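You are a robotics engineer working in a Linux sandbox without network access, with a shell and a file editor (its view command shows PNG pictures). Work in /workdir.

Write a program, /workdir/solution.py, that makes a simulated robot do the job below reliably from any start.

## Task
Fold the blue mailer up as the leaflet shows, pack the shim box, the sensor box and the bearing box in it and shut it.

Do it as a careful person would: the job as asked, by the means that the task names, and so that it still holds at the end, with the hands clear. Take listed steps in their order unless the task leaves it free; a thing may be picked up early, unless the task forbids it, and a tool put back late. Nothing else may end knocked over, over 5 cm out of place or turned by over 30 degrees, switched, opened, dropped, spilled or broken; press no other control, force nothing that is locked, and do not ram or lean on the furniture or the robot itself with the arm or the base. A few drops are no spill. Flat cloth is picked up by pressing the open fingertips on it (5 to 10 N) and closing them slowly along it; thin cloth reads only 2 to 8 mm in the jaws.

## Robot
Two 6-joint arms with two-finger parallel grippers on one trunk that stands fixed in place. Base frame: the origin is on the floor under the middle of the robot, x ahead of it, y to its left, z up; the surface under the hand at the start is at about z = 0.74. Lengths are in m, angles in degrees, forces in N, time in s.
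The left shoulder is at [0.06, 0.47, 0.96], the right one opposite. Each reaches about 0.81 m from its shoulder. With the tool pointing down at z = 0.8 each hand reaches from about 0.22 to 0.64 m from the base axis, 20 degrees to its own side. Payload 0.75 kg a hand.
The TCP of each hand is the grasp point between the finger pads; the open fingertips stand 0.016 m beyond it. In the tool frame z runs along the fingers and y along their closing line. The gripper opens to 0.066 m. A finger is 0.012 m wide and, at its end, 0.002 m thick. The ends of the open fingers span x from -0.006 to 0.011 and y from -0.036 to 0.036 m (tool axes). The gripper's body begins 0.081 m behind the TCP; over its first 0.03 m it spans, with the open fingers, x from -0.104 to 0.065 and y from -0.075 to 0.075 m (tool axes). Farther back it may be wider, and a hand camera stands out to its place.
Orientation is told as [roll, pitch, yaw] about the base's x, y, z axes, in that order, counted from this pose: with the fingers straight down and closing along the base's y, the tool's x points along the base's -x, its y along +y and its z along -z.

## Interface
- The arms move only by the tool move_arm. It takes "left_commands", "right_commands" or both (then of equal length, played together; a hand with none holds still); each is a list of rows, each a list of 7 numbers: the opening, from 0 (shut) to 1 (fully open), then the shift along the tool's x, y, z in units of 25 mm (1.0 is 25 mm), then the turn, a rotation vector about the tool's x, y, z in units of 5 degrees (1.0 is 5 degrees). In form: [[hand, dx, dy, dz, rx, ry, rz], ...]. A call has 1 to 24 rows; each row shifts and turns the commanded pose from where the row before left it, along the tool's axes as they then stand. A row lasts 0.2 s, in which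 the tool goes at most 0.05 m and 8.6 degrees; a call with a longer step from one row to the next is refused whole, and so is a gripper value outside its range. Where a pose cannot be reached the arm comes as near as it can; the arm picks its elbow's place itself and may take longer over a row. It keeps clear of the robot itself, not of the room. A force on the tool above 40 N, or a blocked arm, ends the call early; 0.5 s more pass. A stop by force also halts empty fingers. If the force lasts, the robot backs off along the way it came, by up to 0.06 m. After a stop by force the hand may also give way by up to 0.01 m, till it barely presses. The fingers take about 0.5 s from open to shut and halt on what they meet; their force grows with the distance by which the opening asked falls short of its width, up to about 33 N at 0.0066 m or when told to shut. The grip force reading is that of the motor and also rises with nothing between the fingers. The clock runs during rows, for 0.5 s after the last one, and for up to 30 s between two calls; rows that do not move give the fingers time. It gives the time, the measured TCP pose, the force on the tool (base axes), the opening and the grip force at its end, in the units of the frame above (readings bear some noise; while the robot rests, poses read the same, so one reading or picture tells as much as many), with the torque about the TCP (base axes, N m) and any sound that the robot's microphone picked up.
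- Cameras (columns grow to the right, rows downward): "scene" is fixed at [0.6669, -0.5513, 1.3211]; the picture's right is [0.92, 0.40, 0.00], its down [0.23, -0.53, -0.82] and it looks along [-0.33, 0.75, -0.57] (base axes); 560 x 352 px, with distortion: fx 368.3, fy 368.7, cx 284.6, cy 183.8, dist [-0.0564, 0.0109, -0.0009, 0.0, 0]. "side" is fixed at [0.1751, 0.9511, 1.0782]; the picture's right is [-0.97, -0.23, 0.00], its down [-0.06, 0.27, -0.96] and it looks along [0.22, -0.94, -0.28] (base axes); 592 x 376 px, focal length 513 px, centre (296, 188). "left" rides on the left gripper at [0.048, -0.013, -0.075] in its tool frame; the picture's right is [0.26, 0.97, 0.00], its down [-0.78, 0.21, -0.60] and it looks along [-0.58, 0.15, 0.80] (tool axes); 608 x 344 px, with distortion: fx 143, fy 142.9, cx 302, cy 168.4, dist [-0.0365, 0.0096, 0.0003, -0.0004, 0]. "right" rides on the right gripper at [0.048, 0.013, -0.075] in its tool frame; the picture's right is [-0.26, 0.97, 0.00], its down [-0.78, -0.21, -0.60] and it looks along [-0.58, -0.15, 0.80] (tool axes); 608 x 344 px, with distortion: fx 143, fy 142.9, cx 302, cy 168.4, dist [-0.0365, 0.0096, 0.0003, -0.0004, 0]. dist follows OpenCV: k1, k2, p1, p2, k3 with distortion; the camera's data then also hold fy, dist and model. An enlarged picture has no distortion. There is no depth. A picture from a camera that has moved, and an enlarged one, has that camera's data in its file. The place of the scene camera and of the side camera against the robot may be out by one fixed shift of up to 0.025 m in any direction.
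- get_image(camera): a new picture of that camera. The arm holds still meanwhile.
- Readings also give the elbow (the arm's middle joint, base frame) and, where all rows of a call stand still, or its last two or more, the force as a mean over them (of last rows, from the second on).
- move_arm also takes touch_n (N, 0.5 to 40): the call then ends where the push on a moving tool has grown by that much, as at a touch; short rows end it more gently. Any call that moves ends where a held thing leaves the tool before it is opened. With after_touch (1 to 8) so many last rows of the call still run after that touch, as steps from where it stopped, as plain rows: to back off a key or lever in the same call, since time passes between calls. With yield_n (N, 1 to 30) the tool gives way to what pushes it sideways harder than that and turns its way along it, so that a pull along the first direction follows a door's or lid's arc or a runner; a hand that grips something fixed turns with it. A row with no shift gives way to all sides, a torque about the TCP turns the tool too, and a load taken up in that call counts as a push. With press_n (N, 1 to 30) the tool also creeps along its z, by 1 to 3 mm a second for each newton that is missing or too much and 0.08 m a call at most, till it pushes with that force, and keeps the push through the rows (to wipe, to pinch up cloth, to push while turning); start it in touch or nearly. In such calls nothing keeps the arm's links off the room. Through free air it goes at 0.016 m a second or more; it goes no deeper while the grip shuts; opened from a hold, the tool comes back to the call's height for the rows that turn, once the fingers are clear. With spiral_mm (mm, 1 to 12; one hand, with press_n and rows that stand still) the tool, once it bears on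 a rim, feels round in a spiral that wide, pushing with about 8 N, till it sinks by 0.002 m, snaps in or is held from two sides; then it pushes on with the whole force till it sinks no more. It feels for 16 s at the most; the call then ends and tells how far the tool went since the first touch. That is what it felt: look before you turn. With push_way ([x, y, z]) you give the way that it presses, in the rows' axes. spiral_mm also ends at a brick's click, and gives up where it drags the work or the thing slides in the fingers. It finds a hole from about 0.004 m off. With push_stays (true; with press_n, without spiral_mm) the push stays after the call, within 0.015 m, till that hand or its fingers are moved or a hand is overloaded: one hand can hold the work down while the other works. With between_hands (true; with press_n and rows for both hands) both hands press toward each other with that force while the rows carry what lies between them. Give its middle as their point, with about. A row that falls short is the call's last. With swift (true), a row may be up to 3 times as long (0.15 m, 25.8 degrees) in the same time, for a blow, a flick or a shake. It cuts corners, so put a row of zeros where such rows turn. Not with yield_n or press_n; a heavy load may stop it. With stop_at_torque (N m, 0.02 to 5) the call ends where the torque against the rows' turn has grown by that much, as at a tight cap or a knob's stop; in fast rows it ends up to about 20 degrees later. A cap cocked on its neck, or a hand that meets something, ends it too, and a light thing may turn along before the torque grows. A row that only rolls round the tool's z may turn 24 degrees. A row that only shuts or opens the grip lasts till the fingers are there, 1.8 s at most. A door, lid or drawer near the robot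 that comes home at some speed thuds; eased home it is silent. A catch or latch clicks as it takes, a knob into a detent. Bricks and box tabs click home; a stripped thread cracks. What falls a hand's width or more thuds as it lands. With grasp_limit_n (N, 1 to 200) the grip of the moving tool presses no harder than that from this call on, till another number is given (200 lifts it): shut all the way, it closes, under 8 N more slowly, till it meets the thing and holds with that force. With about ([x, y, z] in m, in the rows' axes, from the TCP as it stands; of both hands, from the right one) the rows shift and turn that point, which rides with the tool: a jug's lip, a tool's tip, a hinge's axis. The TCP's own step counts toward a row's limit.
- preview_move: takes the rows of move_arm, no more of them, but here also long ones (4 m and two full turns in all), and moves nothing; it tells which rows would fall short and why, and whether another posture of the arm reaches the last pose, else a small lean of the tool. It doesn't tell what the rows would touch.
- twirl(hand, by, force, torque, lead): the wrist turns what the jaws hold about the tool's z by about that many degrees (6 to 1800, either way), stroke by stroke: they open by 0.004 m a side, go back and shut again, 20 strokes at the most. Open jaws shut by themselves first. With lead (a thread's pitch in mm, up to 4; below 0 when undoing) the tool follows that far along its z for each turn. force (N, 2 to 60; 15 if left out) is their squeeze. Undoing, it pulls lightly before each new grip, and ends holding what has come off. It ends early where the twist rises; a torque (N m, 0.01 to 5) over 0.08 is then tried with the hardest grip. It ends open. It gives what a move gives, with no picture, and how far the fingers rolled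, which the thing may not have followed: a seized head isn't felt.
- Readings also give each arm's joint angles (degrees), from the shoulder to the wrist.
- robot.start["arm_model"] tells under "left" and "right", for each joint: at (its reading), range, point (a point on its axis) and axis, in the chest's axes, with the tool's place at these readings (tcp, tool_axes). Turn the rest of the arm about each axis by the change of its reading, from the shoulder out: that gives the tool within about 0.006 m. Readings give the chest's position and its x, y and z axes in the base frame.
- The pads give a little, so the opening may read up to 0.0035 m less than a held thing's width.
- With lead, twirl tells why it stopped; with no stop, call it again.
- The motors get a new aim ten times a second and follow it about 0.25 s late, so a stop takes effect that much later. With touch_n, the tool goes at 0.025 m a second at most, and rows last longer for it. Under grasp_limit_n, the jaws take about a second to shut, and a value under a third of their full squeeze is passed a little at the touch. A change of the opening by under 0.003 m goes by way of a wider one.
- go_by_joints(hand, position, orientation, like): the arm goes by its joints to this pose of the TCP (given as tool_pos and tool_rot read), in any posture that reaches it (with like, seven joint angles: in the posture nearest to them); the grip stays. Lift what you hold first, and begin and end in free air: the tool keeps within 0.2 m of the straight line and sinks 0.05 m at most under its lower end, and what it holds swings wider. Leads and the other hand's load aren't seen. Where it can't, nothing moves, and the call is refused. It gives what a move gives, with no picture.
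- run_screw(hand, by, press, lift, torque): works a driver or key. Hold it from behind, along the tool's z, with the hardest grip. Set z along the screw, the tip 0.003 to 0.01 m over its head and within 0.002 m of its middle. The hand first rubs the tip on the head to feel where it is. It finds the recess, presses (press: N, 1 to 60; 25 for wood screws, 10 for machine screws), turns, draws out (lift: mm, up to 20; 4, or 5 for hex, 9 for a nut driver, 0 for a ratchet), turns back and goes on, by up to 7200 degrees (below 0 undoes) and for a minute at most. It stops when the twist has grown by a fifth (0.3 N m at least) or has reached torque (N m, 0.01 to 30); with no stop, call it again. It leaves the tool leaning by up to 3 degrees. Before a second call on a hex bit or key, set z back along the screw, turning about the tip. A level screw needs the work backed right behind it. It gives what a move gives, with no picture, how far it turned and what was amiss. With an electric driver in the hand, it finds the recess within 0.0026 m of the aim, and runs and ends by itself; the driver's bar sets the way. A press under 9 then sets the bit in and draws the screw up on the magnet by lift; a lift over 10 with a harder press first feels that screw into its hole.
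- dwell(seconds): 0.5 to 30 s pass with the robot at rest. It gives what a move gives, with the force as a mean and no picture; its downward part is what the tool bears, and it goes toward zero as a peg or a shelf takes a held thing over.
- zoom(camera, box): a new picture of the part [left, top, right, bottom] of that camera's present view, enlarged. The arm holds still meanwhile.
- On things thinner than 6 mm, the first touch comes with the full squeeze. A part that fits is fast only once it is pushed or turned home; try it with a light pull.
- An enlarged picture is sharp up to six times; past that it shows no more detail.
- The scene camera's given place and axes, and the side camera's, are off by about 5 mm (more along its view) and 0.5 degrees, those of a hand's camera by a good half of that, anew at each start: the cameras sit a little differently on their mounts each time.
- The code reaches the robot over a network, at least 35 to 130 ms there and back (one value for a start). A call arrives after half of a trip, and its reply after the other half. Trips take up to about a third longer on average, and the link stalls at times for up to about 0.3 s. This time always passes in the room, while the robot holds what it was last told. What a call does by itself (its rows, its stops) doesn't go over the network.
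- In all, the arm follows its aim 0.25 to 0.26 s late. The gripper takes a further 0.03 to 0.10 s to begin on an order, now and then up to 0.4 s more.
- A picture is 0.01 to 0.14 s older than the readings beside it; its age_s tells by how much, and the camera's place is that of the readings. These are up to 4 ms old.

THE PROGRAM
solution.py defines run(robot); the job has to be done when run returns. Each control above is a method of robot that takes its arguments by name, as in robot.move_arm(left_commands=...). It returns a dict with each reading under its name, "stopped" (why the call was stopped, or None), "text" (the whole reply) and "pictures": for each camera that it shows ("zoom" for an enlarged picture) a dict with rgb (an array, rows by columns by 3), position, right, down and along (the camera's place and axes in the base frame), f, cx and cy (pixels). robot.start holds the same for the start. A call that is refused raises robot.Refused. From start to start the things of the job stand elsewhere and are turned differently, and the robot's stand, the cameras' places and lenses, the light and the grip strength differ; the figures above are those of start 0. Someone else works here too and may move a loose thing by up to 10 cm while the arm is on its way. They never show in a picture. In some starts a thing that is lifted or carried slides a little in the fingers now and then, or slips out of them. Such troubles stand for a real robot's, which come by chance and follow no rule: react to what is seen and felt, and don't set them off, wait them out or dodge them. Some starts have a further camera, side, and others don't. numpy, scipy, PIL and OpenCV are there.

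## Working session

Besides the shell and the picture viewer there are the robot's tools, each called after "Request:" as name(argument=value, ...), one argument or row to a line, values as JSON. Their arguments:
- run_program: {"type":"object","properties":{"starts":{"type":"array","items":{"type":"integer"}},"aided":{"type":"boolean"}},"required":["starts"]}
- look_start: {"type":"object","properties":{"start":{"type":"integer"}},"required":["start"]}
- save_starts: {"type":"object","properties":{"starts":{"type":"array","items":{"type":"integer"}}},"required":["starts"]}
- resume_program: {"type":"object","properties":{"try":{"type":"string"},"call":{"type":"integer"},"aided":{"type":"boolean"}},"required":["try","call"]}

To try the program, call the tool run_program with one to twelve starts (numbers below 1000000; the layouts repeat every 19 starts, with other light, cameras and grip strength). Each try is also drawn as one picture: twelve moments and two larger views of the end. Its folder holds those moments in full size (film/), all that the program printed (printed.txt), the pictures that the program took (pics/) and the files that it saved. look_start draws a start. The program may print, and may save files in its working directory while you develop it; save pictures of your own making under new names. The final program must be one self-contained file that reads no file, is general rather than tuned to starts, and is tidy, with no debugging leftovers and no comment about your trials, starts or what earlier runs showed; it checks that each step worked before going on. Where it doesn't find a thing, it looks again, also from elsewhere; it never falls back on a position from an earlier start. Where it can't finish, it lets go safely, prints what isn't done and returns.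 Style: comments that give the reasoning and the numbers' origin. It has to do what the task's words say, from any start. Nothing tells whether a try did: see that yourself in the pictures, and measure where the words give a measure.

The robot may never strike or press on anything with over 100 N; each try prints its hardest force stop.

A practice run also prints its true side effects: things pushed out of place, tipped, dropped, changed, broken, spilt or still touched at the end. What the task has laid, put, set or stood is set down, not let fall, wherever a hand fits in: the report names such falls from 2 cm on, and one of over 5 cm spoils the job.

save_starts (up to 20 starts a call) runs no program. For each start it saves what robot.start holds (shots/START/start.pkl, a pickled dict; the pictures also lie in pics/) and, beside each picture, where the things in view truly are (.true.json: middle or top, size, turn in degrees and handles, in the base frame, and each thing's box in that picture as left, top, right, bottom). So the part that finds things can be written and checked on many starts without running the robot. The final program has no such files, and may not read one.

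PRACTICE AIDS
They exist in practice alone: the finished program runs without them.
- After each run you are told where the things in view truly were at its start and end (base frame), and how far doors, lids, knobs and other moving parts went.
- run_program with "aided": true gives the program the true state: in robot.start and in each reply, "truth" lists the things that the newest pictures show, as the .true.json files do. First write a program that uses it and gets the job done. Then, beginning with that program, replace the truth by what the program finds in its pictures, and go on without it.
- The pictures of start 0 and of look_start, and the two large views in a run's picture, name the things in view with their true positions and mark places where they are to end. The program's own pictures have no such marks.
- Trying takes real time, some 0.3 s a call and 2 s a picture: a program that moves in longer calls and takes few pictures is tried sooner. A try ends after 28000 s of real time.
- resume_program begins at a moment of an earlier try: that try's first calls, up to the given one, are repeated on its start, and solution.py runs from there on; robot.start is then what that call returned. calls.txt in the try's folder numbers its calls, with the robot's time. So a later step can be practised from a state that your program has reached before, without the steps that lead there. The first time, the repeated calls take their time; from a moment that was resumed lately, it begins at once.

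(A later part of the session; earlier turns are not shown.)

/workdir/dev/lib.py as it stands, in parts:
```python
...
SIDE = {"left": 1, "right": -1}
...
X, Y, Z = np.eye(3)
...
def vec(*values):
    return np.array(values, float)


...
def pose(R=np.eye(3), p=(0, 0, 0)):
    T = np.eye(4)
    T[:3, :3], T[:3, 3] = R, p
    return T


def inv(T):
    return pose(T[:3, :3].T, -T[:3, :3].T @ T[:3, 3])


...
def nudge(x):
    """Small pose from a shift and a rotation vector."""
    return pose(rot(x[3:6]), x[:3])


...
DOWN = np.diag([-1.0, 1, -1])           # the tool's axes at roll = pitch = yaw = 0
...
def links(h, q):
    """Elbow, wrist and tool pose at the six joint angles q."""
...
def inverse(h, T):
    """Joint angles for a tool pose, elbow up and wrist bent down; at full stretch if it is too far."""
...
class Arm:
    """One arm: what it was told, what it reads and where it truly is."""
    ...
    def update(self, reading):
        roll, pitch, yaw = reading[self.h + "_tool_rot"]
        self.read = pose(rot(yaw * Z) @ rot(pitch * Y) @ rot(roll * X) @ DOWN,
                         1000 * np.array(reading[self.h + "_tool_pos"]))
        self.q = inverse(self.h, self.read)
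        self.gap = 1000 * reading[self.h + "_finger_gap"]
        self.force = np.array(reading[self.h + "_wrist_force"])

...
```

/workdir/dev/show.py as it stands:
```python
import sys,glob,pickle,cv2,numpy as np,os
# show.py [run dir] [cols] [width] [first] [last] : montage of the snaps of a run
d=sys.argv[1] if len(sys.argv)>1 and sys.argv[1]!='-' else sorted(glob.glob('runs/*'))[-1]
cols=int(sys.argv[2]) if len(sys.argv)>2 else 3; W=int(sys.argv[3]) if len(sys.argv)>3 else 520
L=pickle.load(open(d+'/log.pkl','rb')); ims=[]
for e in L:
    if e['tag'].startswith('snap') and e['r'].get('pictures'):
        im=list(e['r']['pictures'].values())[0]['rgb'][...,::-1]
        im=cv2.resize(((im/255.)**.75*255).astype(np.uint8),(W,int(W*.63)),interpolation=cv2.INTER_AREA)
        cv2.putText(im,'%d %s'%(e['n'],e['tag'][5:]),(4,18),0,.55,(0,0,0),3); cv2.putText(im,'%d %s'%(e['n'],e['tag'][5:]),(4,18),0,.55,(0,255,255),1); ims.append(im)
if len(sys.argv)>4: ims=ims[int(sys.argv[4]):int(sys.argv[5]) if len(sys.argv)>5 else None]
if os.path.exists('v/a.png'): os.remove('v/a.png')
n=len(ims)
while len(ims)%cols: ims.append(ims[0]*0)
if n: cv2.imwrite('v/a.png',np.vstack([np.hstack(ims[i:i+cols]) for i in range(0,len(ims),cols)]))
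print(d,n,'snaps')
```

Request:
run_program(
  starts=[1,21,45],
)

```text
start 1: the program ran to its end; ended at 171 s after 91 calls; force stops 0; side effects: none; picture: runs/021_start1/film.png
truly, at the start (base frame, m): blue mailer middle [0.298, -0.024, 0.741], turned -61.0 degrees; shim box middle [0.337, 0.45, 0.748], turned 135.0 degrees; blue mailer inside top [0.301, -0.022, 0.743], turned -61.0 degrees; sensor box middle [0.496, 0.313, 0.748], turned 99.0 degrees; bearing box middle [0.226, -0.379, 0.748], turned 143.0 degrees; blue mailer left lid wing middle [0.407, 0.16, 0.741], turned to 0.0 degrees (shut 90.0, open 0.0); blue mailer left back ear middle [0.323, 0.121, 0.741], turned to 0.0 degrees (shut 90.0, open 0.0); blue mailer right outer wall middle [0.36, -0.138, 0.741], turned to -0.0 degrees (shut 90.0, open 0.0); blue mailer right wall top middle [0.379, -0.173, 0.741], turned to 0.0 degrees (shut 90.0, open 0.0); blue mailer right front ear middle [0.272, -0.169, 0.741], turned to -0.0 degrees (shut 90.0, open 0.0); blue mailer right back ear middle [0.433, -0.081, 0.741], turned to 0.0 degrees (shut 90.0, open 0.0); blue mailer left inner wall middle [0.198, 0.16, 0.741], turned to 0.0 degrees (shut 90.0, open 0.0); blue mailer right inner wall middle [0.398, -0.207, 0.741], turned to 0.0 degrees (shut 90.0, open 0.0); blue mailer front wall middle [0.216, -0.068, 0.741], turned to -0.0 degrees (shut 90.0, open 0.0); blue mailer left wall top middle [0.216, 0.125, 0.741], turned to 0.0 degrees (shut 90.0, open 0.0); blue mailer back wall middle [0.379, 0.021, 0.741], turned to -0.0 degrees (shut 90.0, open 0.0)
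truly, at the end (base frame, m): blue mailer middle [0.298, -0.024, 0.741], turned -61.0 degrees; shim box middle [0.337, 0.45, 0.748], turned 135.0 degrees; blue mailer inside top [0.301, -0.022, 0.743], turned -61.0 degrees; sensor box middle [0.496, 0.313, 0.748], turned 99.0 degrees; bearing box middle [0.226, -0.379, 0.748], turned 143.0 degrees; blue mailer right outer wall middle [0.36, -0.138, 0.741], turned to -0.0 degrees (shut 90.0, open 0.0); blue mailer right wall top middle [0.379, -0.173, 0.741], turned to 0.0 degrees (shut 90.0, open 0.0); blue mailer right front ear middle [0.272, -0.169, 0.741], turned to -0.0 degrees (shut 90.0, open 0.0); blue mailer right inner wall middle [0.398, -0.207, 0.741], turned to 0.0 degrees (shut 90.0, open 0.0); blue mailer left lid wing middle [0.407, 0.16, 0.741], turned to 0.0 degrees (shut 90.0, open 0.0); blue mailer tuck flap middle [0.537, 0.107, 0.741], turned to -0.0 degrees (shut 90.0, open 0.0); blue mailer lid middle [0.46, 0.065, 0.741], turned to -0.0 degrees (shut 90.0, open 0.0); blue mailer right back ear middle [0.433, -0.081, 0.741], turned to 0.0 degrees (shut 90.0, open 0.0); blue mailer front wall middle [0.216, -0.068, 0.741], turned to -0.0 degrees (shut 90.0, open 0.0); blue mailer left back ear middle [0.323, 0.121, 0.741], turned to 0.0 degrees (shut 90.0, open 0.0); blue mailer back wall middle [0.379, 0.021, 0.741], turned to -0.0 degrees (shut 90.0, open 0.0)
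truly, parts that move: blue mailer left lid wing turns from 90 (shut) to 0 (open) degrees: 0 at the start, 0 to 0 on the way, 0 at the end; blue mailer left back ear turns from 90 (shut) to 0 (open) degrees: 0 at the start, 0 to 0 on the way, 0 at the end; blue mailer right outer wall turns from 90 (shut) to 0 (open) degrees: -0 at the start, -0 to -0 on the way, -0 at the end; blue mailer right wall top turns from 90 (shut) to 0 (open) degrees: 0 at the start, 0 to 0 on the way, 0 at the end; blue mailer right front ear turns from 90 (shut) to 0 (open) degrees: -0 at the start, -0 to -0 on the way, -0 at the end; blue mailer right back ear turns from 90 (shut) to 0 (open) degrees: 0 at the start, 0 to 0 on the way, 0 at the end; blue mailer left inner wall turns from 90 (shut) to 0 (open) degrees: 0 at the start, 0 to 0 on the way, 0 at the end; blue mailer right inner wall turns from 90 (shut) to 0 (open) degrees: 0 at the start, 0 to 0 on the way, 0 at the end

start 21: the program ran to its end; ended at 173 s after 91 calls; force stops 0; side effects: none; picture: runs/021_start21/film.png
truly, at the start (base frame, m): blue mailer middle [0.242, 0.035, 0.741], turned -90.0 degrees; shim box middle [0.231, 0.36, 0.748], turned 98.0 degrees; blue mailer inside top [0.246, 0.035, 0.743], turned -90.0 degrees; sensor box middle [0.465, 0.265, 0.748], turned 146.0 degrees; bearing box middle [0.4, -0.411, 0.748], turned -59.0 degrees; blue mailer right back ear middle [0.334, -0.079, 0.741], turned to 0.0 degrees (shut 90.0, open 0.0); blue mailer right lid wing middle [0.427, -0.072, 0.741], turned to 0.0 degrees (shut 90.0, open 0.0); blue mailer right outer wall middle [0.243, -0.095, 0.741], turned to -0.0 degrees (shut 90.0, open 0.0); blue mailer back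 wall middle [0.335, 0.036, 0.741], turned to -0.0 degrees (shut 90.0, open 0.0); blue mailer right wall top middle [0.243, -0.135, 0.741], turned to 0.0 degrees (shut 90.0, open 0.0); blue mailer right inner wall middle [0.244, -0.174, 0.741], turned to 0.0 degrees (shut 90.0, open 0.0); blue mailer lid middle [0.426, 0.037, 0.741], turned to -0.0 degrees (shut 90.0, open 0.0); blue mailer right front ear middle [0.151, -0.081, 0.741], turned to -0.0 degrees (shut 90.0, open 0.0); blue mailer tuck flap middle [0.514, 0.037, 0.741], turned to -0.0 degrees (shut 90.0, open 0.0); blue mailer left back ear middle [0.332, 0.151, 0.741], turned to 0.0 degrees (shut 90.0, open 0.0); blue mailer left inner wall middle [0.24, 0.244, 0.741], turned to 0.0 degrees (shut 90.0, open 0.0)
truly, at the end (base frame, m): blue mailer middle [0.242, 0.035, 0.741], turned -90.0 degrees; shim box middle [0.231, 0.36, 0.748], turned 98.0 degrees; blue mailer inside top [0.246, 0.035, 0.743], turned -90.0 degrees; sensor box middle [0.465, 0.265, 0.748], turned 146.0 degrees; bearing box middle [0.4, -0.411, 0.748], turned -59.0 degrees; blue mailer left back ear middle [0.332, 0.151, 0.741], turned to 0.0 degrees (shut 90.0, open 0.0); blue mailer left lid wing middle [0.425, 0.146, 0.741], turned to 0.0 degrees (shut 90.0, open 0.0); blue mailer back wall middle [0.335, 0.036, 0.741], turned to -0.0 degrees (shut 90.0, open 0.0); blue mailer lid middle [0.426, 0.037, 0.741], turned to -0.0 degrees (shut 90.0, open 0.0); blue mailer left outer wall middle [0.241, 0.165, 0.741], turned to -0.0 degrees (shut 90.0, open 0.0); blue mailer left wall top middle [0.24, 0.205, 0.741], turned to 0.0 degrees (shut 90.0, open 0.0); blue mailer right lid wing middle [0.427, -0.072, 0.741], turned to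 0.0 degrees (shut 90.0, open 0.0); blue mailer left inner wall middle [0.24, 0.244, 0.741], turned to 0.0 degrees (shut 90.0, open 0.0); blue mailer tuck flap middle [0.514, 0.037, 0.741], turned to -0.0 degrees (shut 90.0, open 0.0); blue mailer right back ear middle [0.334, -0.079, 0.741], turned to 0.0 degrees (shut 90.0, open 0.0); blue mailer left front ear middle [0.149, 0.149, 0.741], turned to -0.0 degrees (shut 90.0, open 0.0)
truly, parts that move: blue mailer right back ear turns from 90 (shut) to 0 (open) degrees: 0 at the start, 0 to 0 on the way, 0 at the end; blue mailer right lid wing turns from 90 (shut) to 0 (open) degrees: 0 at the start, 0 to 0 on the way, 0 at the end; blue mailer right outer wall turns from 90 (shut) to 0 (open) degrees: -0 at the start, -0 to -0 on the way, -0 at the end; blue mailer back wall turns from 90 (shut) to 0 (open) degrees: -0 at the start, -0 to -0 on the way, -0 at the end; blue mailer right wall top turns from 90 (shut) to 0 (open) degrees: 0 at the start, 0 to 0 on the way, 0 at the end; blue mailer right inner wall turns from 90 (shut) to 0 (open) degrees: 0 at the start, 0 to 0 on the way, 0 at the end; blue mailer lid turns from 90 (shut) to 0 (open) degrees: -0 at the start, -0 to -0 on the way, -0 at the end; blue mailer right front ear turns from 90 (shut) to 0 (open) degrees: -0 at the start, -0 to -0 on the way, -0 at the end

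start 45: the program ran to its end; ended at 169 s after 91 calls; force stops 0; side effects: none; picture: runs/021_start45/film.png
truly, at the start (base frame, m): blue mailer middle [0.264, 0.054, 0.741], turned -97.0 degrees; shim box middle [0.346, 0.429, 0.748], turned 47.0 degrees; blue mailer inside top [0.268, 0.053, 0.743], turned -97.0 degrees; sensor box middle [0.46, 0.252, 0.748], turned -44.0 degrees; bearing box middle [0.443, -0.397, 0.748], turned -105.0 degrees; blue mailer right outer wall middle [0.247, -0.075, 0.741], turned to -0.0 degrees (shut 90.0, open 0.0); blue mailer right back ear middle [0.34, -0.072, 0.741], turned to 0.0 degrees (shut 90.0, open 0.0); blue mailer right wall top middle [0.242, -0.115, 0.741], turned to 0.0 degrees (shut 90.0, open 0.0); blue mailer left wall top middle [0.286, 0.222, 0.741], turned to 0.0 degrees (shut 90.0, open 0.0); blue mailer left inner wall middle [0.291, 0.261, 0.741], turned to 0.0 degrees (shut 90.0, open 0.0); blue mailer right inner wall middle [0.237, -0.154, 0.741], turned to 0.0 degrees (shut 90.0, open 0.0); blue mailer back wall middle [0.356, 0.042, 0.741], turned to -0.0 degrees (shut 90.0, open 0.0); blue mailer left back ear middle [0.37, 0.156, 0.741], turned to 0.0 degrees (shut 90.0, open 0.0); blue mailer left outer wall middle [0.281, 0.183, 0.741], turned to -0.0 degrees (shut 90.0, open 0.0); blue mailer right front ear middle [0.158, -0.049, 0.741], turned to -0.0 degrees (shut 90.0, open 0.0); blue mailer right lid wing middle [0.432, -0.078, 0.741], turned to 0.0 degrees (shut 90.0, open 0.0)
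truly, at the end (base frame, m): blue mailer middle [0.264, 0.054, 0.741], turned -97.0 degrees; shim box middle [0.346, 0.429, 0.748], turned 47.0 degrees; blue mailer inside top [0.268, 0.053, 0.743], turned -97.0 degrees; sensor box middle [0.46, 0.252, 0.748], turned -44.0 degrees; bearing box middle [0.443, -0.397, 0.748], turned -105.0 degrees; blue mailer right lid wing middle [0.432, -0.078, 0.741], turned to 0.0 degrees (shut 90.0, open 0.0); blue mailer left inner wall middle [0.291, 0.261, 0.741], turned to 0.0 degrees (shut 90.0, open 0.0); blue mailer left back ear middle [0.37, 0.156, 0.741], turned to 0.0 degrees (shut 90.0, open 0.0); blue mailer left wall top middle [0.286, 0.222, 0.741], turned to 0.0 degrees (shut 90.0, open 0.0); blue mailer right back ear middle [0.34, -0.072, 0.741], turned to 0.0 degrees (shut 90.0, open 0.0); blue mailer left lid wing middle [0.46, 0.138, 0.741], turned to 0.0 degrees (shut 90.0, open 0.0); blue mailer left outer wall middle [0.281, 0.183, 0.741], turned to -0.0 degrees (shut 90.0, open 0.0); blue mailer right inner wall middle [0.237, -0.154, 0.741], turned to 0.0 degrees (shut 90.0, open 0.0); blue mailer right wall top middle [0.242, -0.115, 0.741], turned to 0.0 degrees (shut 90.0, open 0.0); blue mailer right outer wall middle [0.247, -0.075, 0.741], turned to -0.0 degrees (shut 90.0, open 0.0); blue mailer lid middle [0.447, 0.03, 0.741], turned to -0.0 degrees (shut 90.0, open 0.0)
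truly, parts that move: blue mailer right outer wall turns from 90 (shut) to 0 (open) degrees: -0 at the start, -0 to -0 on the way, -0 at the end; blue mailer right back ear turns from 90 (shut) to 0 (open) degrees: 0 at the start, 0 to 0 on the way, 0 at the end; blue mailer right wall top turns from 90 (shut) to 0 (open) degrees: 0 at the start, 0 to 0 on the way, 0 at the end; blue mailer left wall top turns from 90 (shut) to 0 (open) degrees: 0 at the start, 0 to 0 on the way, 0 at the end; blue mailer left inner wall turns from 90 (shut) to 0 (open) degrees: 0 at the start, 0 to 0 on the way, 0 at the end; blue mailer right inner wall turns from 90 (shut) to 0 (open) degrees: 0 at the start, 0 to 0 on the way, 0 at the end; blue mailer back wall turns from 90 (shut) to 0 (open) degrees: -0 at the start, -0 to -0 on the way, -0 at the end; blue mailer left back ear turns from 90 (shut) to 0 (open) degrees: 0 at the start, 0 to 0 on the way, 0 at the end
```

```bash
cd /workdir; ls runs | tail -3; cat runs/021*/out.txt
```

```text
021_start1
021_start21
021_start45cat: 'runs/021*/out.txt': No such file or directory
```

```bash
cd /workdir; cat > dev/fitf3.py <<'E'
from model import *
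np.set_printoptions(precision=2)
def feats(h,q):
    """gravity torque features per joint: unit masses at elbow, wrist, and hand first moments (z, x)"""
    def pts(q):
        e,w,T=links(h,q); return np.array([e[2],w[2],100*T[2,2],100*T[2,0]])
    return np.array([(pts(q+.01*k)-pts(q))/np.radians(.01)/1000 for k in np.eye(6)])   # 6 x 4
D={}
for run in sorted(glob.glob('/workdir/runs/021_*')):
    L=pickle.load(open(run+'/log.pkl','rb'))
    for h in SIDE:
        S=[]; first=None
        for i,e in enumerate(L):
            a=Arm.__new__(Arm); a.__dict__.update(e['arms'][h]); q0=a.q
            if first is None: first=a.read
            a.update(e['r']); rows=e['k'].get(h+'_commands')
            if not rows: S[-1]['creep']=a.q-q0; continue
            back=inverse(h,a.command@inv(nudge(np.array(rows[-1][1:])*vec(25,25,25,5,5,5))))
            S.append(dict(q=a.q,c=a.command,d=a.q-q0,v=inverse(h,a.command)-back,G=feats(h,a.q),F=a.force,qr=np.delete(e['r'][h+'_joint angles'],2),n=len(rows)))
        D[run[-6:]+h]=(h,first,S)
pickle.dump(D,open('/tmp/D.pkl','wb'))
for k,(h,T0,S) in D.items():
    Q=np.array([s['q'] for s in S]); sg=np.sign([s['d'] for s in S]); use=np.array([(abs(s['d'])>.3)&(s['d']*s['v']>0) for s in S]); G=np.array([s['G'] for s in S]); V=np.array([s['v'] for s in S])
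    def err(x):
        Dl=pose(DOWN,T0[:3,3]+x[:3])@inv(T0); Lg=np.array([inverse(h,Dl@s['c']) for s in S])-Q
        tau=G@vec(x[3],1,x[4],x[5])
        return (Lg-tau*x[6:12]-sg*(x[12:18]+x[18:24]*abs(tau))-V*x[24:30])*use
    x0=np.zeros(30); x0[3]=.5; x0[4]=.5
    x=least_squares(lambda x:np.r_[err(x).ravel(),1e-2*(x-x0)],x0,loss='soft_l1',f_scale=.15).x; e=err(x)
    print(k,'D',x[:3],'m',x[3:6],'sag',x[6:12],'f',x[12:18],'fl',x[18:24],'v',x[24:30],'mad',np.array([1.48*np.median(abs(e[use[:,j],j])) for j in range(6)]),'rms',np.sqrt((e**2).sum(0)/use.sum(0)))
    print('    creep',np.array([np.mean([s['creep'][j]*np.sign(s['d'][j]) for s in S if 'creep' in s]) for j in range(6)]),'read-ik',np.std([s['q']-s['qr'] for s in S],0))
E
cd dev; python3 fitf3.py
```

```text
start1left D [1.33 0.69 3.98] m [ 0.46  0.28 -0.36] sag [-0.    1.84  0.9   2.53  2.03  2.84] f [ 0.07  0.17  0.4   0.04  0.16 -0.  ] fl [0.   1.06 0.1  3.1  2.23 7.41] v [0.02 0.05 0.03 0.05 0.06 0.04] mad [0.24 0.18 0.19 0.26 0.18 0.22] rms [0.24 0.18 0.2  0.24 0.19 0.27]
    creep [0.01 0.07 0.12 0.14 0.1  0.04] read-ik [0.04 0.04 0.05 0.08 0.06 0.08]
start1right D [-0.25 -0.    5.9 ] m [ 0.14  0.81 -0.17] sag [-0.    2.24 -0.24  4.33  2.05 25.13] f [0.15 0.16 0.05 0.01 0.26 0.24] fl [-0.    1.22  1.32  2.02 -1.73  6.47] v [-0.02  0.05  0.04  0.06  0.02  0.  ] mad [0.18 0.19 0.23 0.23 0.23 0.27] rms [0.16 0.18 0.24 0.35 0.26 0.38]
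    creep [0.02 0.05 0.12 0.1  0.09 0.1 ] read-ik [0.04 0.04 0.05 0.09 0.06 0.1 ]
tart21left D [0.33 0.04 6.04] m [0.06 0.45 0.27] sag [ 0.    2.36  1.29  7.13  1.22 -0.18] f [ 0.26 -0.1   0.4   0.14  0.24  0.11] fl [ 0.    1.98  0.02 -1.2  -2.77  8.24] v [-0.04  0.04  0.08  0.07  0.03  0.02] mad [0.19 0.13 0.18 0.24 0.2  0.33] rms [0.21 0.25 0.22 0.33 0.31 0.36]
    creep [0.01 0.08 0.16 0.09 0.04 0.04] read-ik [0.04 0.04 0.04 0.1  0.05 0.1 ]
tart21right D [1.36 0.99 7.34] m [1.03 1.4  0.15] sag [-0.    1.48  1.19  3.44 -1.71 -9.7 ] f [0.1  0.32 0.47 0.13 0.14 0.16] fl [ 0.    0.66 -0.18 -0.02  0.59 -6.06] v [0.01 0.02 0.05 0.03 0.05 0.02] mad [0.15 0.1  0.16 0.17 0.16 0.29] rms [0.14 0.13 0.22 0.17 0.18 0.27]
    creep [0.02 0.04 0.12 0.05 0.03 0.06] read-ik [0.03 0.04 0.04 0.05 0.06 0.06]
tart45left D [ 1.09 -0.4   4.36] m [ 5.79  1.06 -0.29] sag [-0.    0.52  2.03  1.99  0.5  -3.38] f [0.17 0.44 0.07 0.03 0.16 0.11] fl [-0.    0.19  1.1   1.89  1.42  9.08] v [-0.03  0.02  0.02  0.04  0.03  0.  ] mad [0.1  0.13 0.2  0.18 0.18 0.3 ] rms [0.11 0.15 0.21 0.27 0.2  0.35]
    creep [0.03 0.05 0.06 0.13 0.02 0.08] read-ik [0.04 0.04 0.05 0.08 0.06 0.1 ]
tart45right D [ 1.51 -0.88  7.18] m [ 0.65  0.83 -0.03] sag [ 0.    1.5   1.33  1.33  0.85 -0.11] f [0.2  0.07 0.46 0.19 0.03 0.12] fl [ 0.    1.18 -0.17  1.29  4.07 -0.  ] v [-0.   -0.01  0.    0.02 -0.    0.03] mad [0.27 0.14 0.15 0.3  0.23 0.32] rms [0.25 0.17 0.19 0.29 0.25 0.37]
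    creep [0.03 0.08 0.15 0.09 0.02 0.08] read-ik [0.04 0.04 0.05 0.08 0.05 0.08]
```

```bash
cd /workdir; cat > dev/plot.py <<'E'
import cv2,numpy as np
def plot(series,title='',w=380,h=260):
    im=np.full((h,w,3),255,np.uint8); X=np.concatenate([s[0] for s in series]); Y=np.concatenate([s[1] for s in series])
    x0,x1,y0,y1=X.min(),X.max()+1e-9,Y.min(),Y.max()+1e-9
    f=lambda x,y:(int(35+(x-x0)/(x1-x0)*(w-45)),int(h-20-(y-y0)/(y1-y0)*(h-40)))
    if y0<0<y1: cv2.line(im,f(x0,0),f(x1,0),(200,200,200))
    for s,c in zip(series,((200,0,0),(0,0,220),(0,150,0),(0,0,0),(0,160,220),(180,0,180))):
        for x,y in zip(*s): cv2.circle(im,f(x,y),2,c,-1)
    for t,p in ((title,(40,12)),('%.3g'%y1,(0,24)),('%.3g'%y0,(0,h-20)),('%.3g'%x0,(30,h-4)),('%.3g'%x1,(w-45,h-4))): cv2.putText(im,t,p,0,.4,(0,0,0))
    return im
def grid(ims,cols,path='/workdir/v/a.png'):
    ims=list(ims)
    while len(ims)%cols: ims.append(ims[0]*0)
    cv2.imwrite(path,np.vstack([np.hstack(ims[i:i+cols]) for i in range(0,len(ims),cols)]))
E
cat > dev/fitf4.py <<'E'
from model import *; from plot import *
D=pickle.load(open('/tmp/D.pkl','rb')); ims=[]
for k in ('start1left','tart45right'):
    h,T0,S=D[k]; Dl=pose(DOWN,T0[:3,3]+(1,0,6))@inv(T0); Q=np.array([s['q'] for s in S]); d=np.array([s['d'] for s in S]); Lg=np.array([inverse(h,Dl@s['c']) for s in S])-Q; n=np.arange(len(S))
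    for j in (0,2):
        for X,t in ((Q[:,j],'q'),(n,'n')): ims.append(plot([(X[m],Lg[m,j]) for m in (d[:,j]>.3,d[:,j]<-.3)],'%s j%d vs %s'%(k,j,t)))
grid(ims,4)
E
cd dev; python3 fitf4.py
```

```text
(no output)
```

View /workdir/v/a.png

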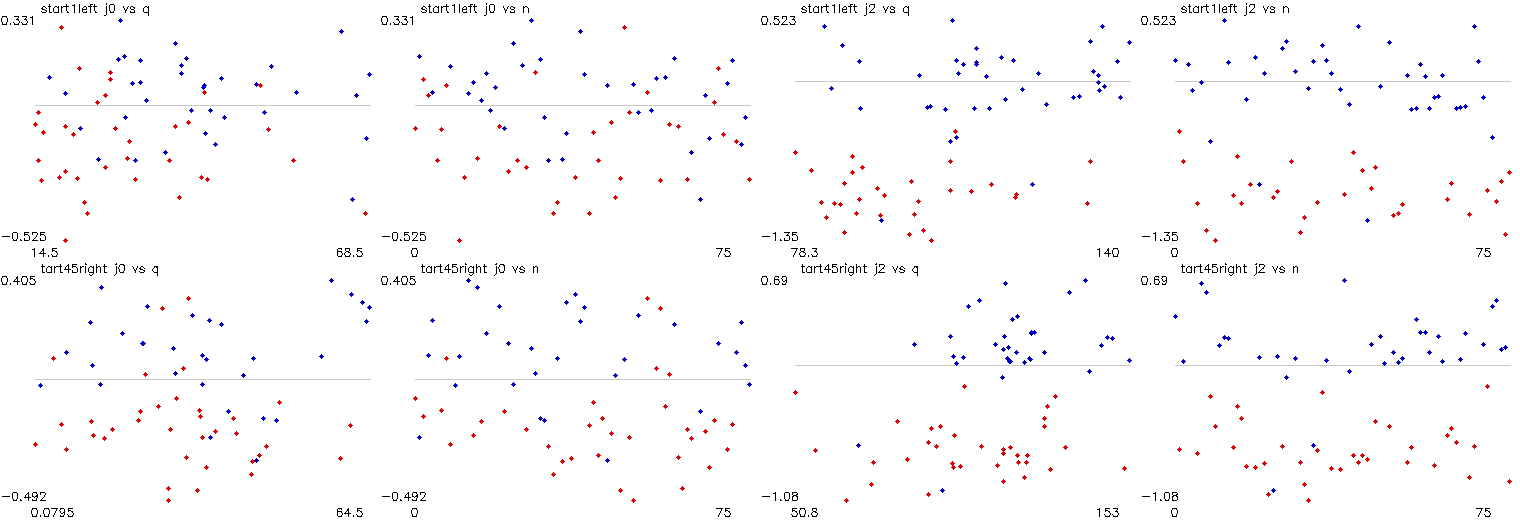

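```bash
cd /workdir && ls && ls src dev runs | head -120 && cat build.sh out.sh
```

```text
__pycache__
build.sh
dev
out.sh
pics
runs
shots
solution.py
src
start0
v
dev:
an3.py
an3b.py
blank0.py
e1.py
e2.py
env1.py
fit1.py
fit2.py
fit3.py
fit4.py
fit5.py
fitf.py
fitf2.py
fitf3.py
fitf4.py
fitk.py
harness.py
kin.py
lib.py
model.py
p1.py
p2.py
plan.py
plot.py
rig0.py
show.py
tr.py
v
vis0.py
x1.py
x10.py
x2.py
x3.py
x4.py
x5.py
x6.py
x7.py
x8.py
x9.py

runs:
002_start1
003_start0
004_start14
004_start3
005_start3
006_start3
007_start3
008_start3
009_start14
009_start3
010_start3
011_start3
012_start3
013_start3
014_start3
015_start3
016_start1
017_start1
018_start1
019_start1
020_start1
021_start1
021_start21
021_start45

src:
a_geom.py
b_camera.py
c_blank.py
d_rig.py
e_fold.py
#!/bin/bash
# usage: build.sh dev/experiment.py [checkpoint path]
cd /workdir; cat src/*.py dev/harness.py $1 > solution.py
if [ -n "$2" ]; then echo "CK='/workdir/$2'" >> solution.py; python3 -c "import pickle;print('resume at call',pickle.load(open('$2','rb'))['n'])"; else echo "CK=None" >> solution.py; fi
cat src/*.py > dev/lib.py; python3 -m py_compile solution.py
#!/bin/bash
cd /workdir; d=$(ls -d runs/* | tail -1); cat $d/out.txt; python3 dev/show.py $d ${@:-3}; date +%H:%M
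```

```bash
cd /workdir && cat src/a_geom.py src/b_camera.py
```

```text
import cv2
import numpy as np
from scipy.ndimage import map_coordinates
from scipy.optimize import least_squares

# All lengths are in mm and all angles in degrees; the robot's metres are converted on the way in.
SIDE = {"left": 1, "right": -1}
OTHER = {"left": "right", "right": "left"}
TABLE = 740.0
X, Y, Z = np.eye(3)


class GiveUp(Exception):
    """A step did not work and cannot be put right."""


# ---------------------------------------------------------------- geometry

def vec(*values):
    return np.array(values, float)


def unit(v):
    return np.asarray(v, float) / np.linalg.norm(v)


def sind(a):
    return np.sin(np.radians(a))


def cosd(a):
    return np.cos(np.radians(a))


def wrap(a):
    return (a + 180) % 360 - 180


def rot(w):
    """Rotation matrix of a rotation vector."""
    return cv2.Rodrigues(np.radians(np.asarray(w, float)))[0]


def rotvec(R):
    return np.degrees(cv2.Rodrigues(np.ascontiguousarray(R[:3, :3]))[0].ravel())


def pose(R=np.eye(3), p=(0, 0, 0)):
    T = np.eye(4)
    T[:3, :3], T[:3, 3] = R, p
    return T


def inv(T):
    return pose(T[:3, :3].T, -T[:3, :3].T @ T[:3, 3])


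def at(T, points):
    return np.asarray(points, float) @ T[:3, :3].T + T[:3, 3]


def nudge(x):
    """Small pose from a shift and a rotation vector."""
    return pose(rot(x[3:6]), x[:3])


def apart(A, B):
    """Shift and rotation vector that lead from pose A to pose B, in A's axes."""
    D = inv(A) @ B
    return np.r_[D[:3, 3], rotvec(D)]


def turn_about(point, w):
    R = rot(w)
    return pose(R, point - R @ point)


def blend(A, B, t):
    return pose(A[:3, :3] @ rot(t * apart(A, B)[3:]), A[:3, 3] + t * (B[:3, 3] - A[:3, 3]))


def on_table(x, y, yaw):
    return pose(rot(yaw * Z), (x, y, TABLE))


def heading(T):
    return np.degrees(np.arctan2(T[1, 0], T[0, 0]))


# ---------------------------------------------------------------- arm kinematics

DOWN = np.diag([-1.0, 1, -1])           # the tool's axes at roll = pitch = yaw = 0
# From robot.start["arm_model"] with all joints turned back to zero: the arm then stands
# straight up, with a 59.5 mm crank at the elbow.
CRANK, UPPER, FORE, HAND = 59.5, 300.0, 300.0, 199.7
LIMITS = np.array([[-175, 175], [-104, 70], [2, 178], [-175, 175], [-105, 126], [-175, 175]])


def shoulder(h):
    return vec(60, 470 * SIDE[h], 960)


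def links(h, q):
    """Elbow, wrist and tool pose at the six joint angles q."""
    s = -SIDE[h]
    R = rot(s * q[0] * Z) @ rot(q[1] * Y)
    elbow = shoulder(h) + R @ (CRANK, 0, UPPER)
    R = R @ rot(q[2] * Y)
    wrist = elbow + FORE * R[:, 2]
    R = R @ rot(s * q[3] * Z) @ rot(q[4] * Y) @ rot(s * q[5] * Z)
    return elbow, wrist, pose(R, wrist + HAND * R[:, 2])


def forward(h, q):
    return links(h, q)[2]


def inverse(h, T):
    """Joint angles for a tool pose, elbow up and wrist bent down; at full stretch if it is too far."""
    s, R = -SIDE[h], T[:3, :3]
    w = T[:3, 3] - HAND * R[:, 2] - shoulder(h)
    upper, crank = np.hypot(CRANK, UPPER), np.arctan2(CRANK, UPPER)
    bend = np.arccos(np.clip((w @ w - upper ** 2 - FORE ** 2) / (2 * upper * FORE), -1, 1))
    rise = np.arctan2(FORE * np.sin(bend), upper + FORE * np.cos(bend))
    q1, q2, q3 = np.degrees([np.arctan2(w[1], w[0]),
                             np.arctan2(np.hypot(w[0], w[1]), w[2]) - rise - crank, bend + crank])
    M = (rot(q1 * Z) @ rot((q2 + q3) * Y)).T @ R
    q4, q5, q6 = np.degrees([np.arctan2(M[1, 2], M[0, 2]), np.arccos(np.clip(M[2, 2], -1, 1)),
                             np.arctan2(M[2, 1], -M[2, 0])])
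    return vec(s * q1, q2, q3, s * q4, q5, s * q6)


def slack(h, T):
    """Degrees to the nearest joint limit, to a straight elbow or to a straight wrist."""
    q = inverse(h, T)
    return min((q - LIMITS[:, 0]).min(), (LIMITS[:, 1] - q).min(), q[2] - 15, q[4] - 8)


def tilted(toward, tilt, yaw):
    """Tool axes: pointing down with this yaw, then swung by tilt so that the fingers point
    toward that compass direction."""
    return rot(tilt * vec(sind(toward), -cosd(toward), 0)) @ rot(yaw * Z) @ DOWN


def tip(finger=0, gap=0.0):
    """Middle of a fingertip's edge in the tool frame: finger is +1 or -1 along y, 0 for shut jaws."""
    return vec(3.3, finger * gap / 2, 16)


def placed(R, point, part=tip()):
    """The tool pose with axes R that brings this part of the tool to the point."""
    return pose(R, np.asarray(point, float) - R @ part)


# ---------------------------------------------------------------- cameras

def mount(h):
    """The hand camera's nominal pose in the tool frame (mean of the camera data against the tool pose)."""
    along = unit((-0.577, 0.1528 * SIDE[h], 0.8024))
    right = unit(np.cross(along, Z))
    right *= np.sign(right[1])
    return pose(np.array([right, np.cross(along, right), along]).T, (48, -12.7 * SIDE[h], -74.5))


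class View:
    """A picture with its lens and the camera's pose T (x right, y down, z along the view)."""

    def __init__(self, picture):
        self.rgb = np.asarray(picture["rgb"])
        self.f = vec(picture["f"], picture.get("fy", picture["f"]))
        self.centre = vec(picture["cx"], picture["cy"])
        self.dist = np.asarray(picture.get("dist", np.zeros(5)), float)
        axes = np.array([picture["right"], picture["down"], picture["along"]], float).T
        self.T = pose(rot(rotvec(axes)), 1000 * np.asarray(picture["position"], float))
        self.size = vec(*self.rgb.shape[1::-1])

    def project(self, points, T=None):
        d = at(inv(self.T if T is None else T), points)
        x, y = [d[..., k] / np.maximum(d[..., 2], 1) for k in (0, 1)]
        k1, k2, p1, p2, k3 = self.dist
        r = np.minimum(x * x + y * y, 9)
        bent = np.stack([x * k + 2 * p1 * x * y + p2 * (r + 2 * x * x),
                         y * k + p1 * (r + 2 * y * y) + 2 * p2 * x * y], -1)
        return self.centre + self.f * bent

    def within(self, px, margin=3):
        return ((px > margin) & (px < self.size - 1 - margin)).all(-1)

    def sample(self, px):
        """Red, green and blue at these pixels."""
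        return [map_coordinates(self.rgb[..., c], [px[..., 1], px[..., 0]], np.float32, order=1, mode="nearest")
                for c in range(3)]

    def across(self, points, tangents, outward, T=None):
        """Pixels of points on edges, with the edges' outward normals in the picture."""
        px = self.project(points, T)
        d = self.project(points + 0.1 * tangents, T) - px
        n = np.c_[-d[:, 1], d[:, 0]] / (np.linalg.norm(d, axis=1)[:, None] + 1e-12)
        out = self.project(points + 0.1 * outward, T) - px
        return px, n * np.sign((out * n).sum(1))[:, None]

    def from_above(self, grid):
        """The colours that the picture shows at a grid of points; black where they are out of view."""
        px = self.project(grid).astype(np.float32)
        px[at(inv(self.T), grid)[..., 2] < 20] = -9
        return cv2.remap(self.rgb, px[..., 0], px[..., 1], cv2.INTER_LINEAR).astype(np.float32)


def steepest(level, allowed, steps, reach, least):
    """Offset of the strongest rise along each profile, to a fraction of a pixel, and whether there is one."""
    rise = np.zeros_like(level)
    rise[:, 2:-2] = level[:, 4:] - level[:, :-4]
    score = np.where(allowed, rise, 0) * np.exp(-0.8 * (steps / reach) ** 2)
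    rows = np.arange(len(level))[:, None]
    best = np.clip(score.argmax(1), 4, len(steps) - 5)[:, None]
    near = best + np.arange(-3, 4)
    weight = np.maximum(rise[rows, near] - 0.4 * rise[rows, best], 0)
    return (weight * steps[near]).sum(1) / (weight.sum(1) + 1e-9), score[rows, best][:, 0] > least


def refine(errors, x, spread, scale, rounds=4):
    """Robust Gauss-Newton fit of x (prior: zero, give or take spread); returns x and its information."""
    for _ in range(rounds):
        r = errors(x)
        J = np.array([(errors(x + 1e-3 * e) - r) / 1e-3 for e in np.eye(len(x))]).T
        weight = (1 + (r / scale) ** 2) ** -1.5 / (2 * scale) ** 2
        info = J.T @ (J * weight[:, None]) + np.diag(spread ** -2.0)
        x = x - np.linalg.solve(info, J.T @ (weight * r) + x / spread ** 2)
    return x, info


# Corners of the +y fingertip when shut, triangulated from hand pictures at several openings:
# the two ends of the chisel edge, the outer corner, and points up the outer and the far inner edge.
FINGER = np.array([[8, 0.1, 16], [-1.4, 0, 15.7], [8.1, 2.4, 16], [15.7, 17.1, -20], [-14.1, 3.5, -20]])


def finger_edges(gap):
    rows = [np.array([FINGER[a] + t * (FINGER[b] - FINGER[a]) + Y * gap / 2, unit(FINGER[b] - FINGER[a]), out])
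            * (1, side, 1)
            for side in (1, -1)
            for a, b, count, out in ((0, 1, 4, (0, -1, 1)), (2, 3, 10, (1, 1, 1)), (1, 4, 10, (-1, -1, 1)))
            for t in (np.arange(count) + 0.7) / (count + 0.4)]
    return np.array(rows).transpose(1, 0, 2)


def find_mount(h, views, gap):
    """The camera's true pose in the tool frame, from the outline of the open black fingers."""
    points, tangents, outward = finger_edges(gap)
    x = np.zeros(6)
    for reach in (10, 6, 3, 2):
        found = []
        for view in views:
            px, n = view.across(points, tangents, outward, mount(h) @ nudge(x))
            steps = np.arange(-reach - 3, reach + 3.1, 0.5)
            level = np.max(view.sample(px[:, None] + steps[:, None] * n[:, None]), axis=0)
            allowed = np.zeros(level.shape, bool)
            allowed[:, 6:-6] = (level[:, :-12] < 0.6 * level[:, 12:]) & (level[:, 12:] > 80)
            offset, ok = steepest(level, allowed, steps, 2 * reach, 15)
            found.append((points[ok], (px + offset[:, None] * n)[ok], n[ok]))
        P, seen, n = map(np.concatenate, zip(*found))
        x, _ = refine(lambda x: ((views[0].project(P, mount(h) @ nudge(x)) - seen) * n).sum(1),
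                      x, vec(3, 3, 5, 0.2, 0.2, 0.2), max(0.4, reach / 4))
    return mount(h) @ nudge(x)
```

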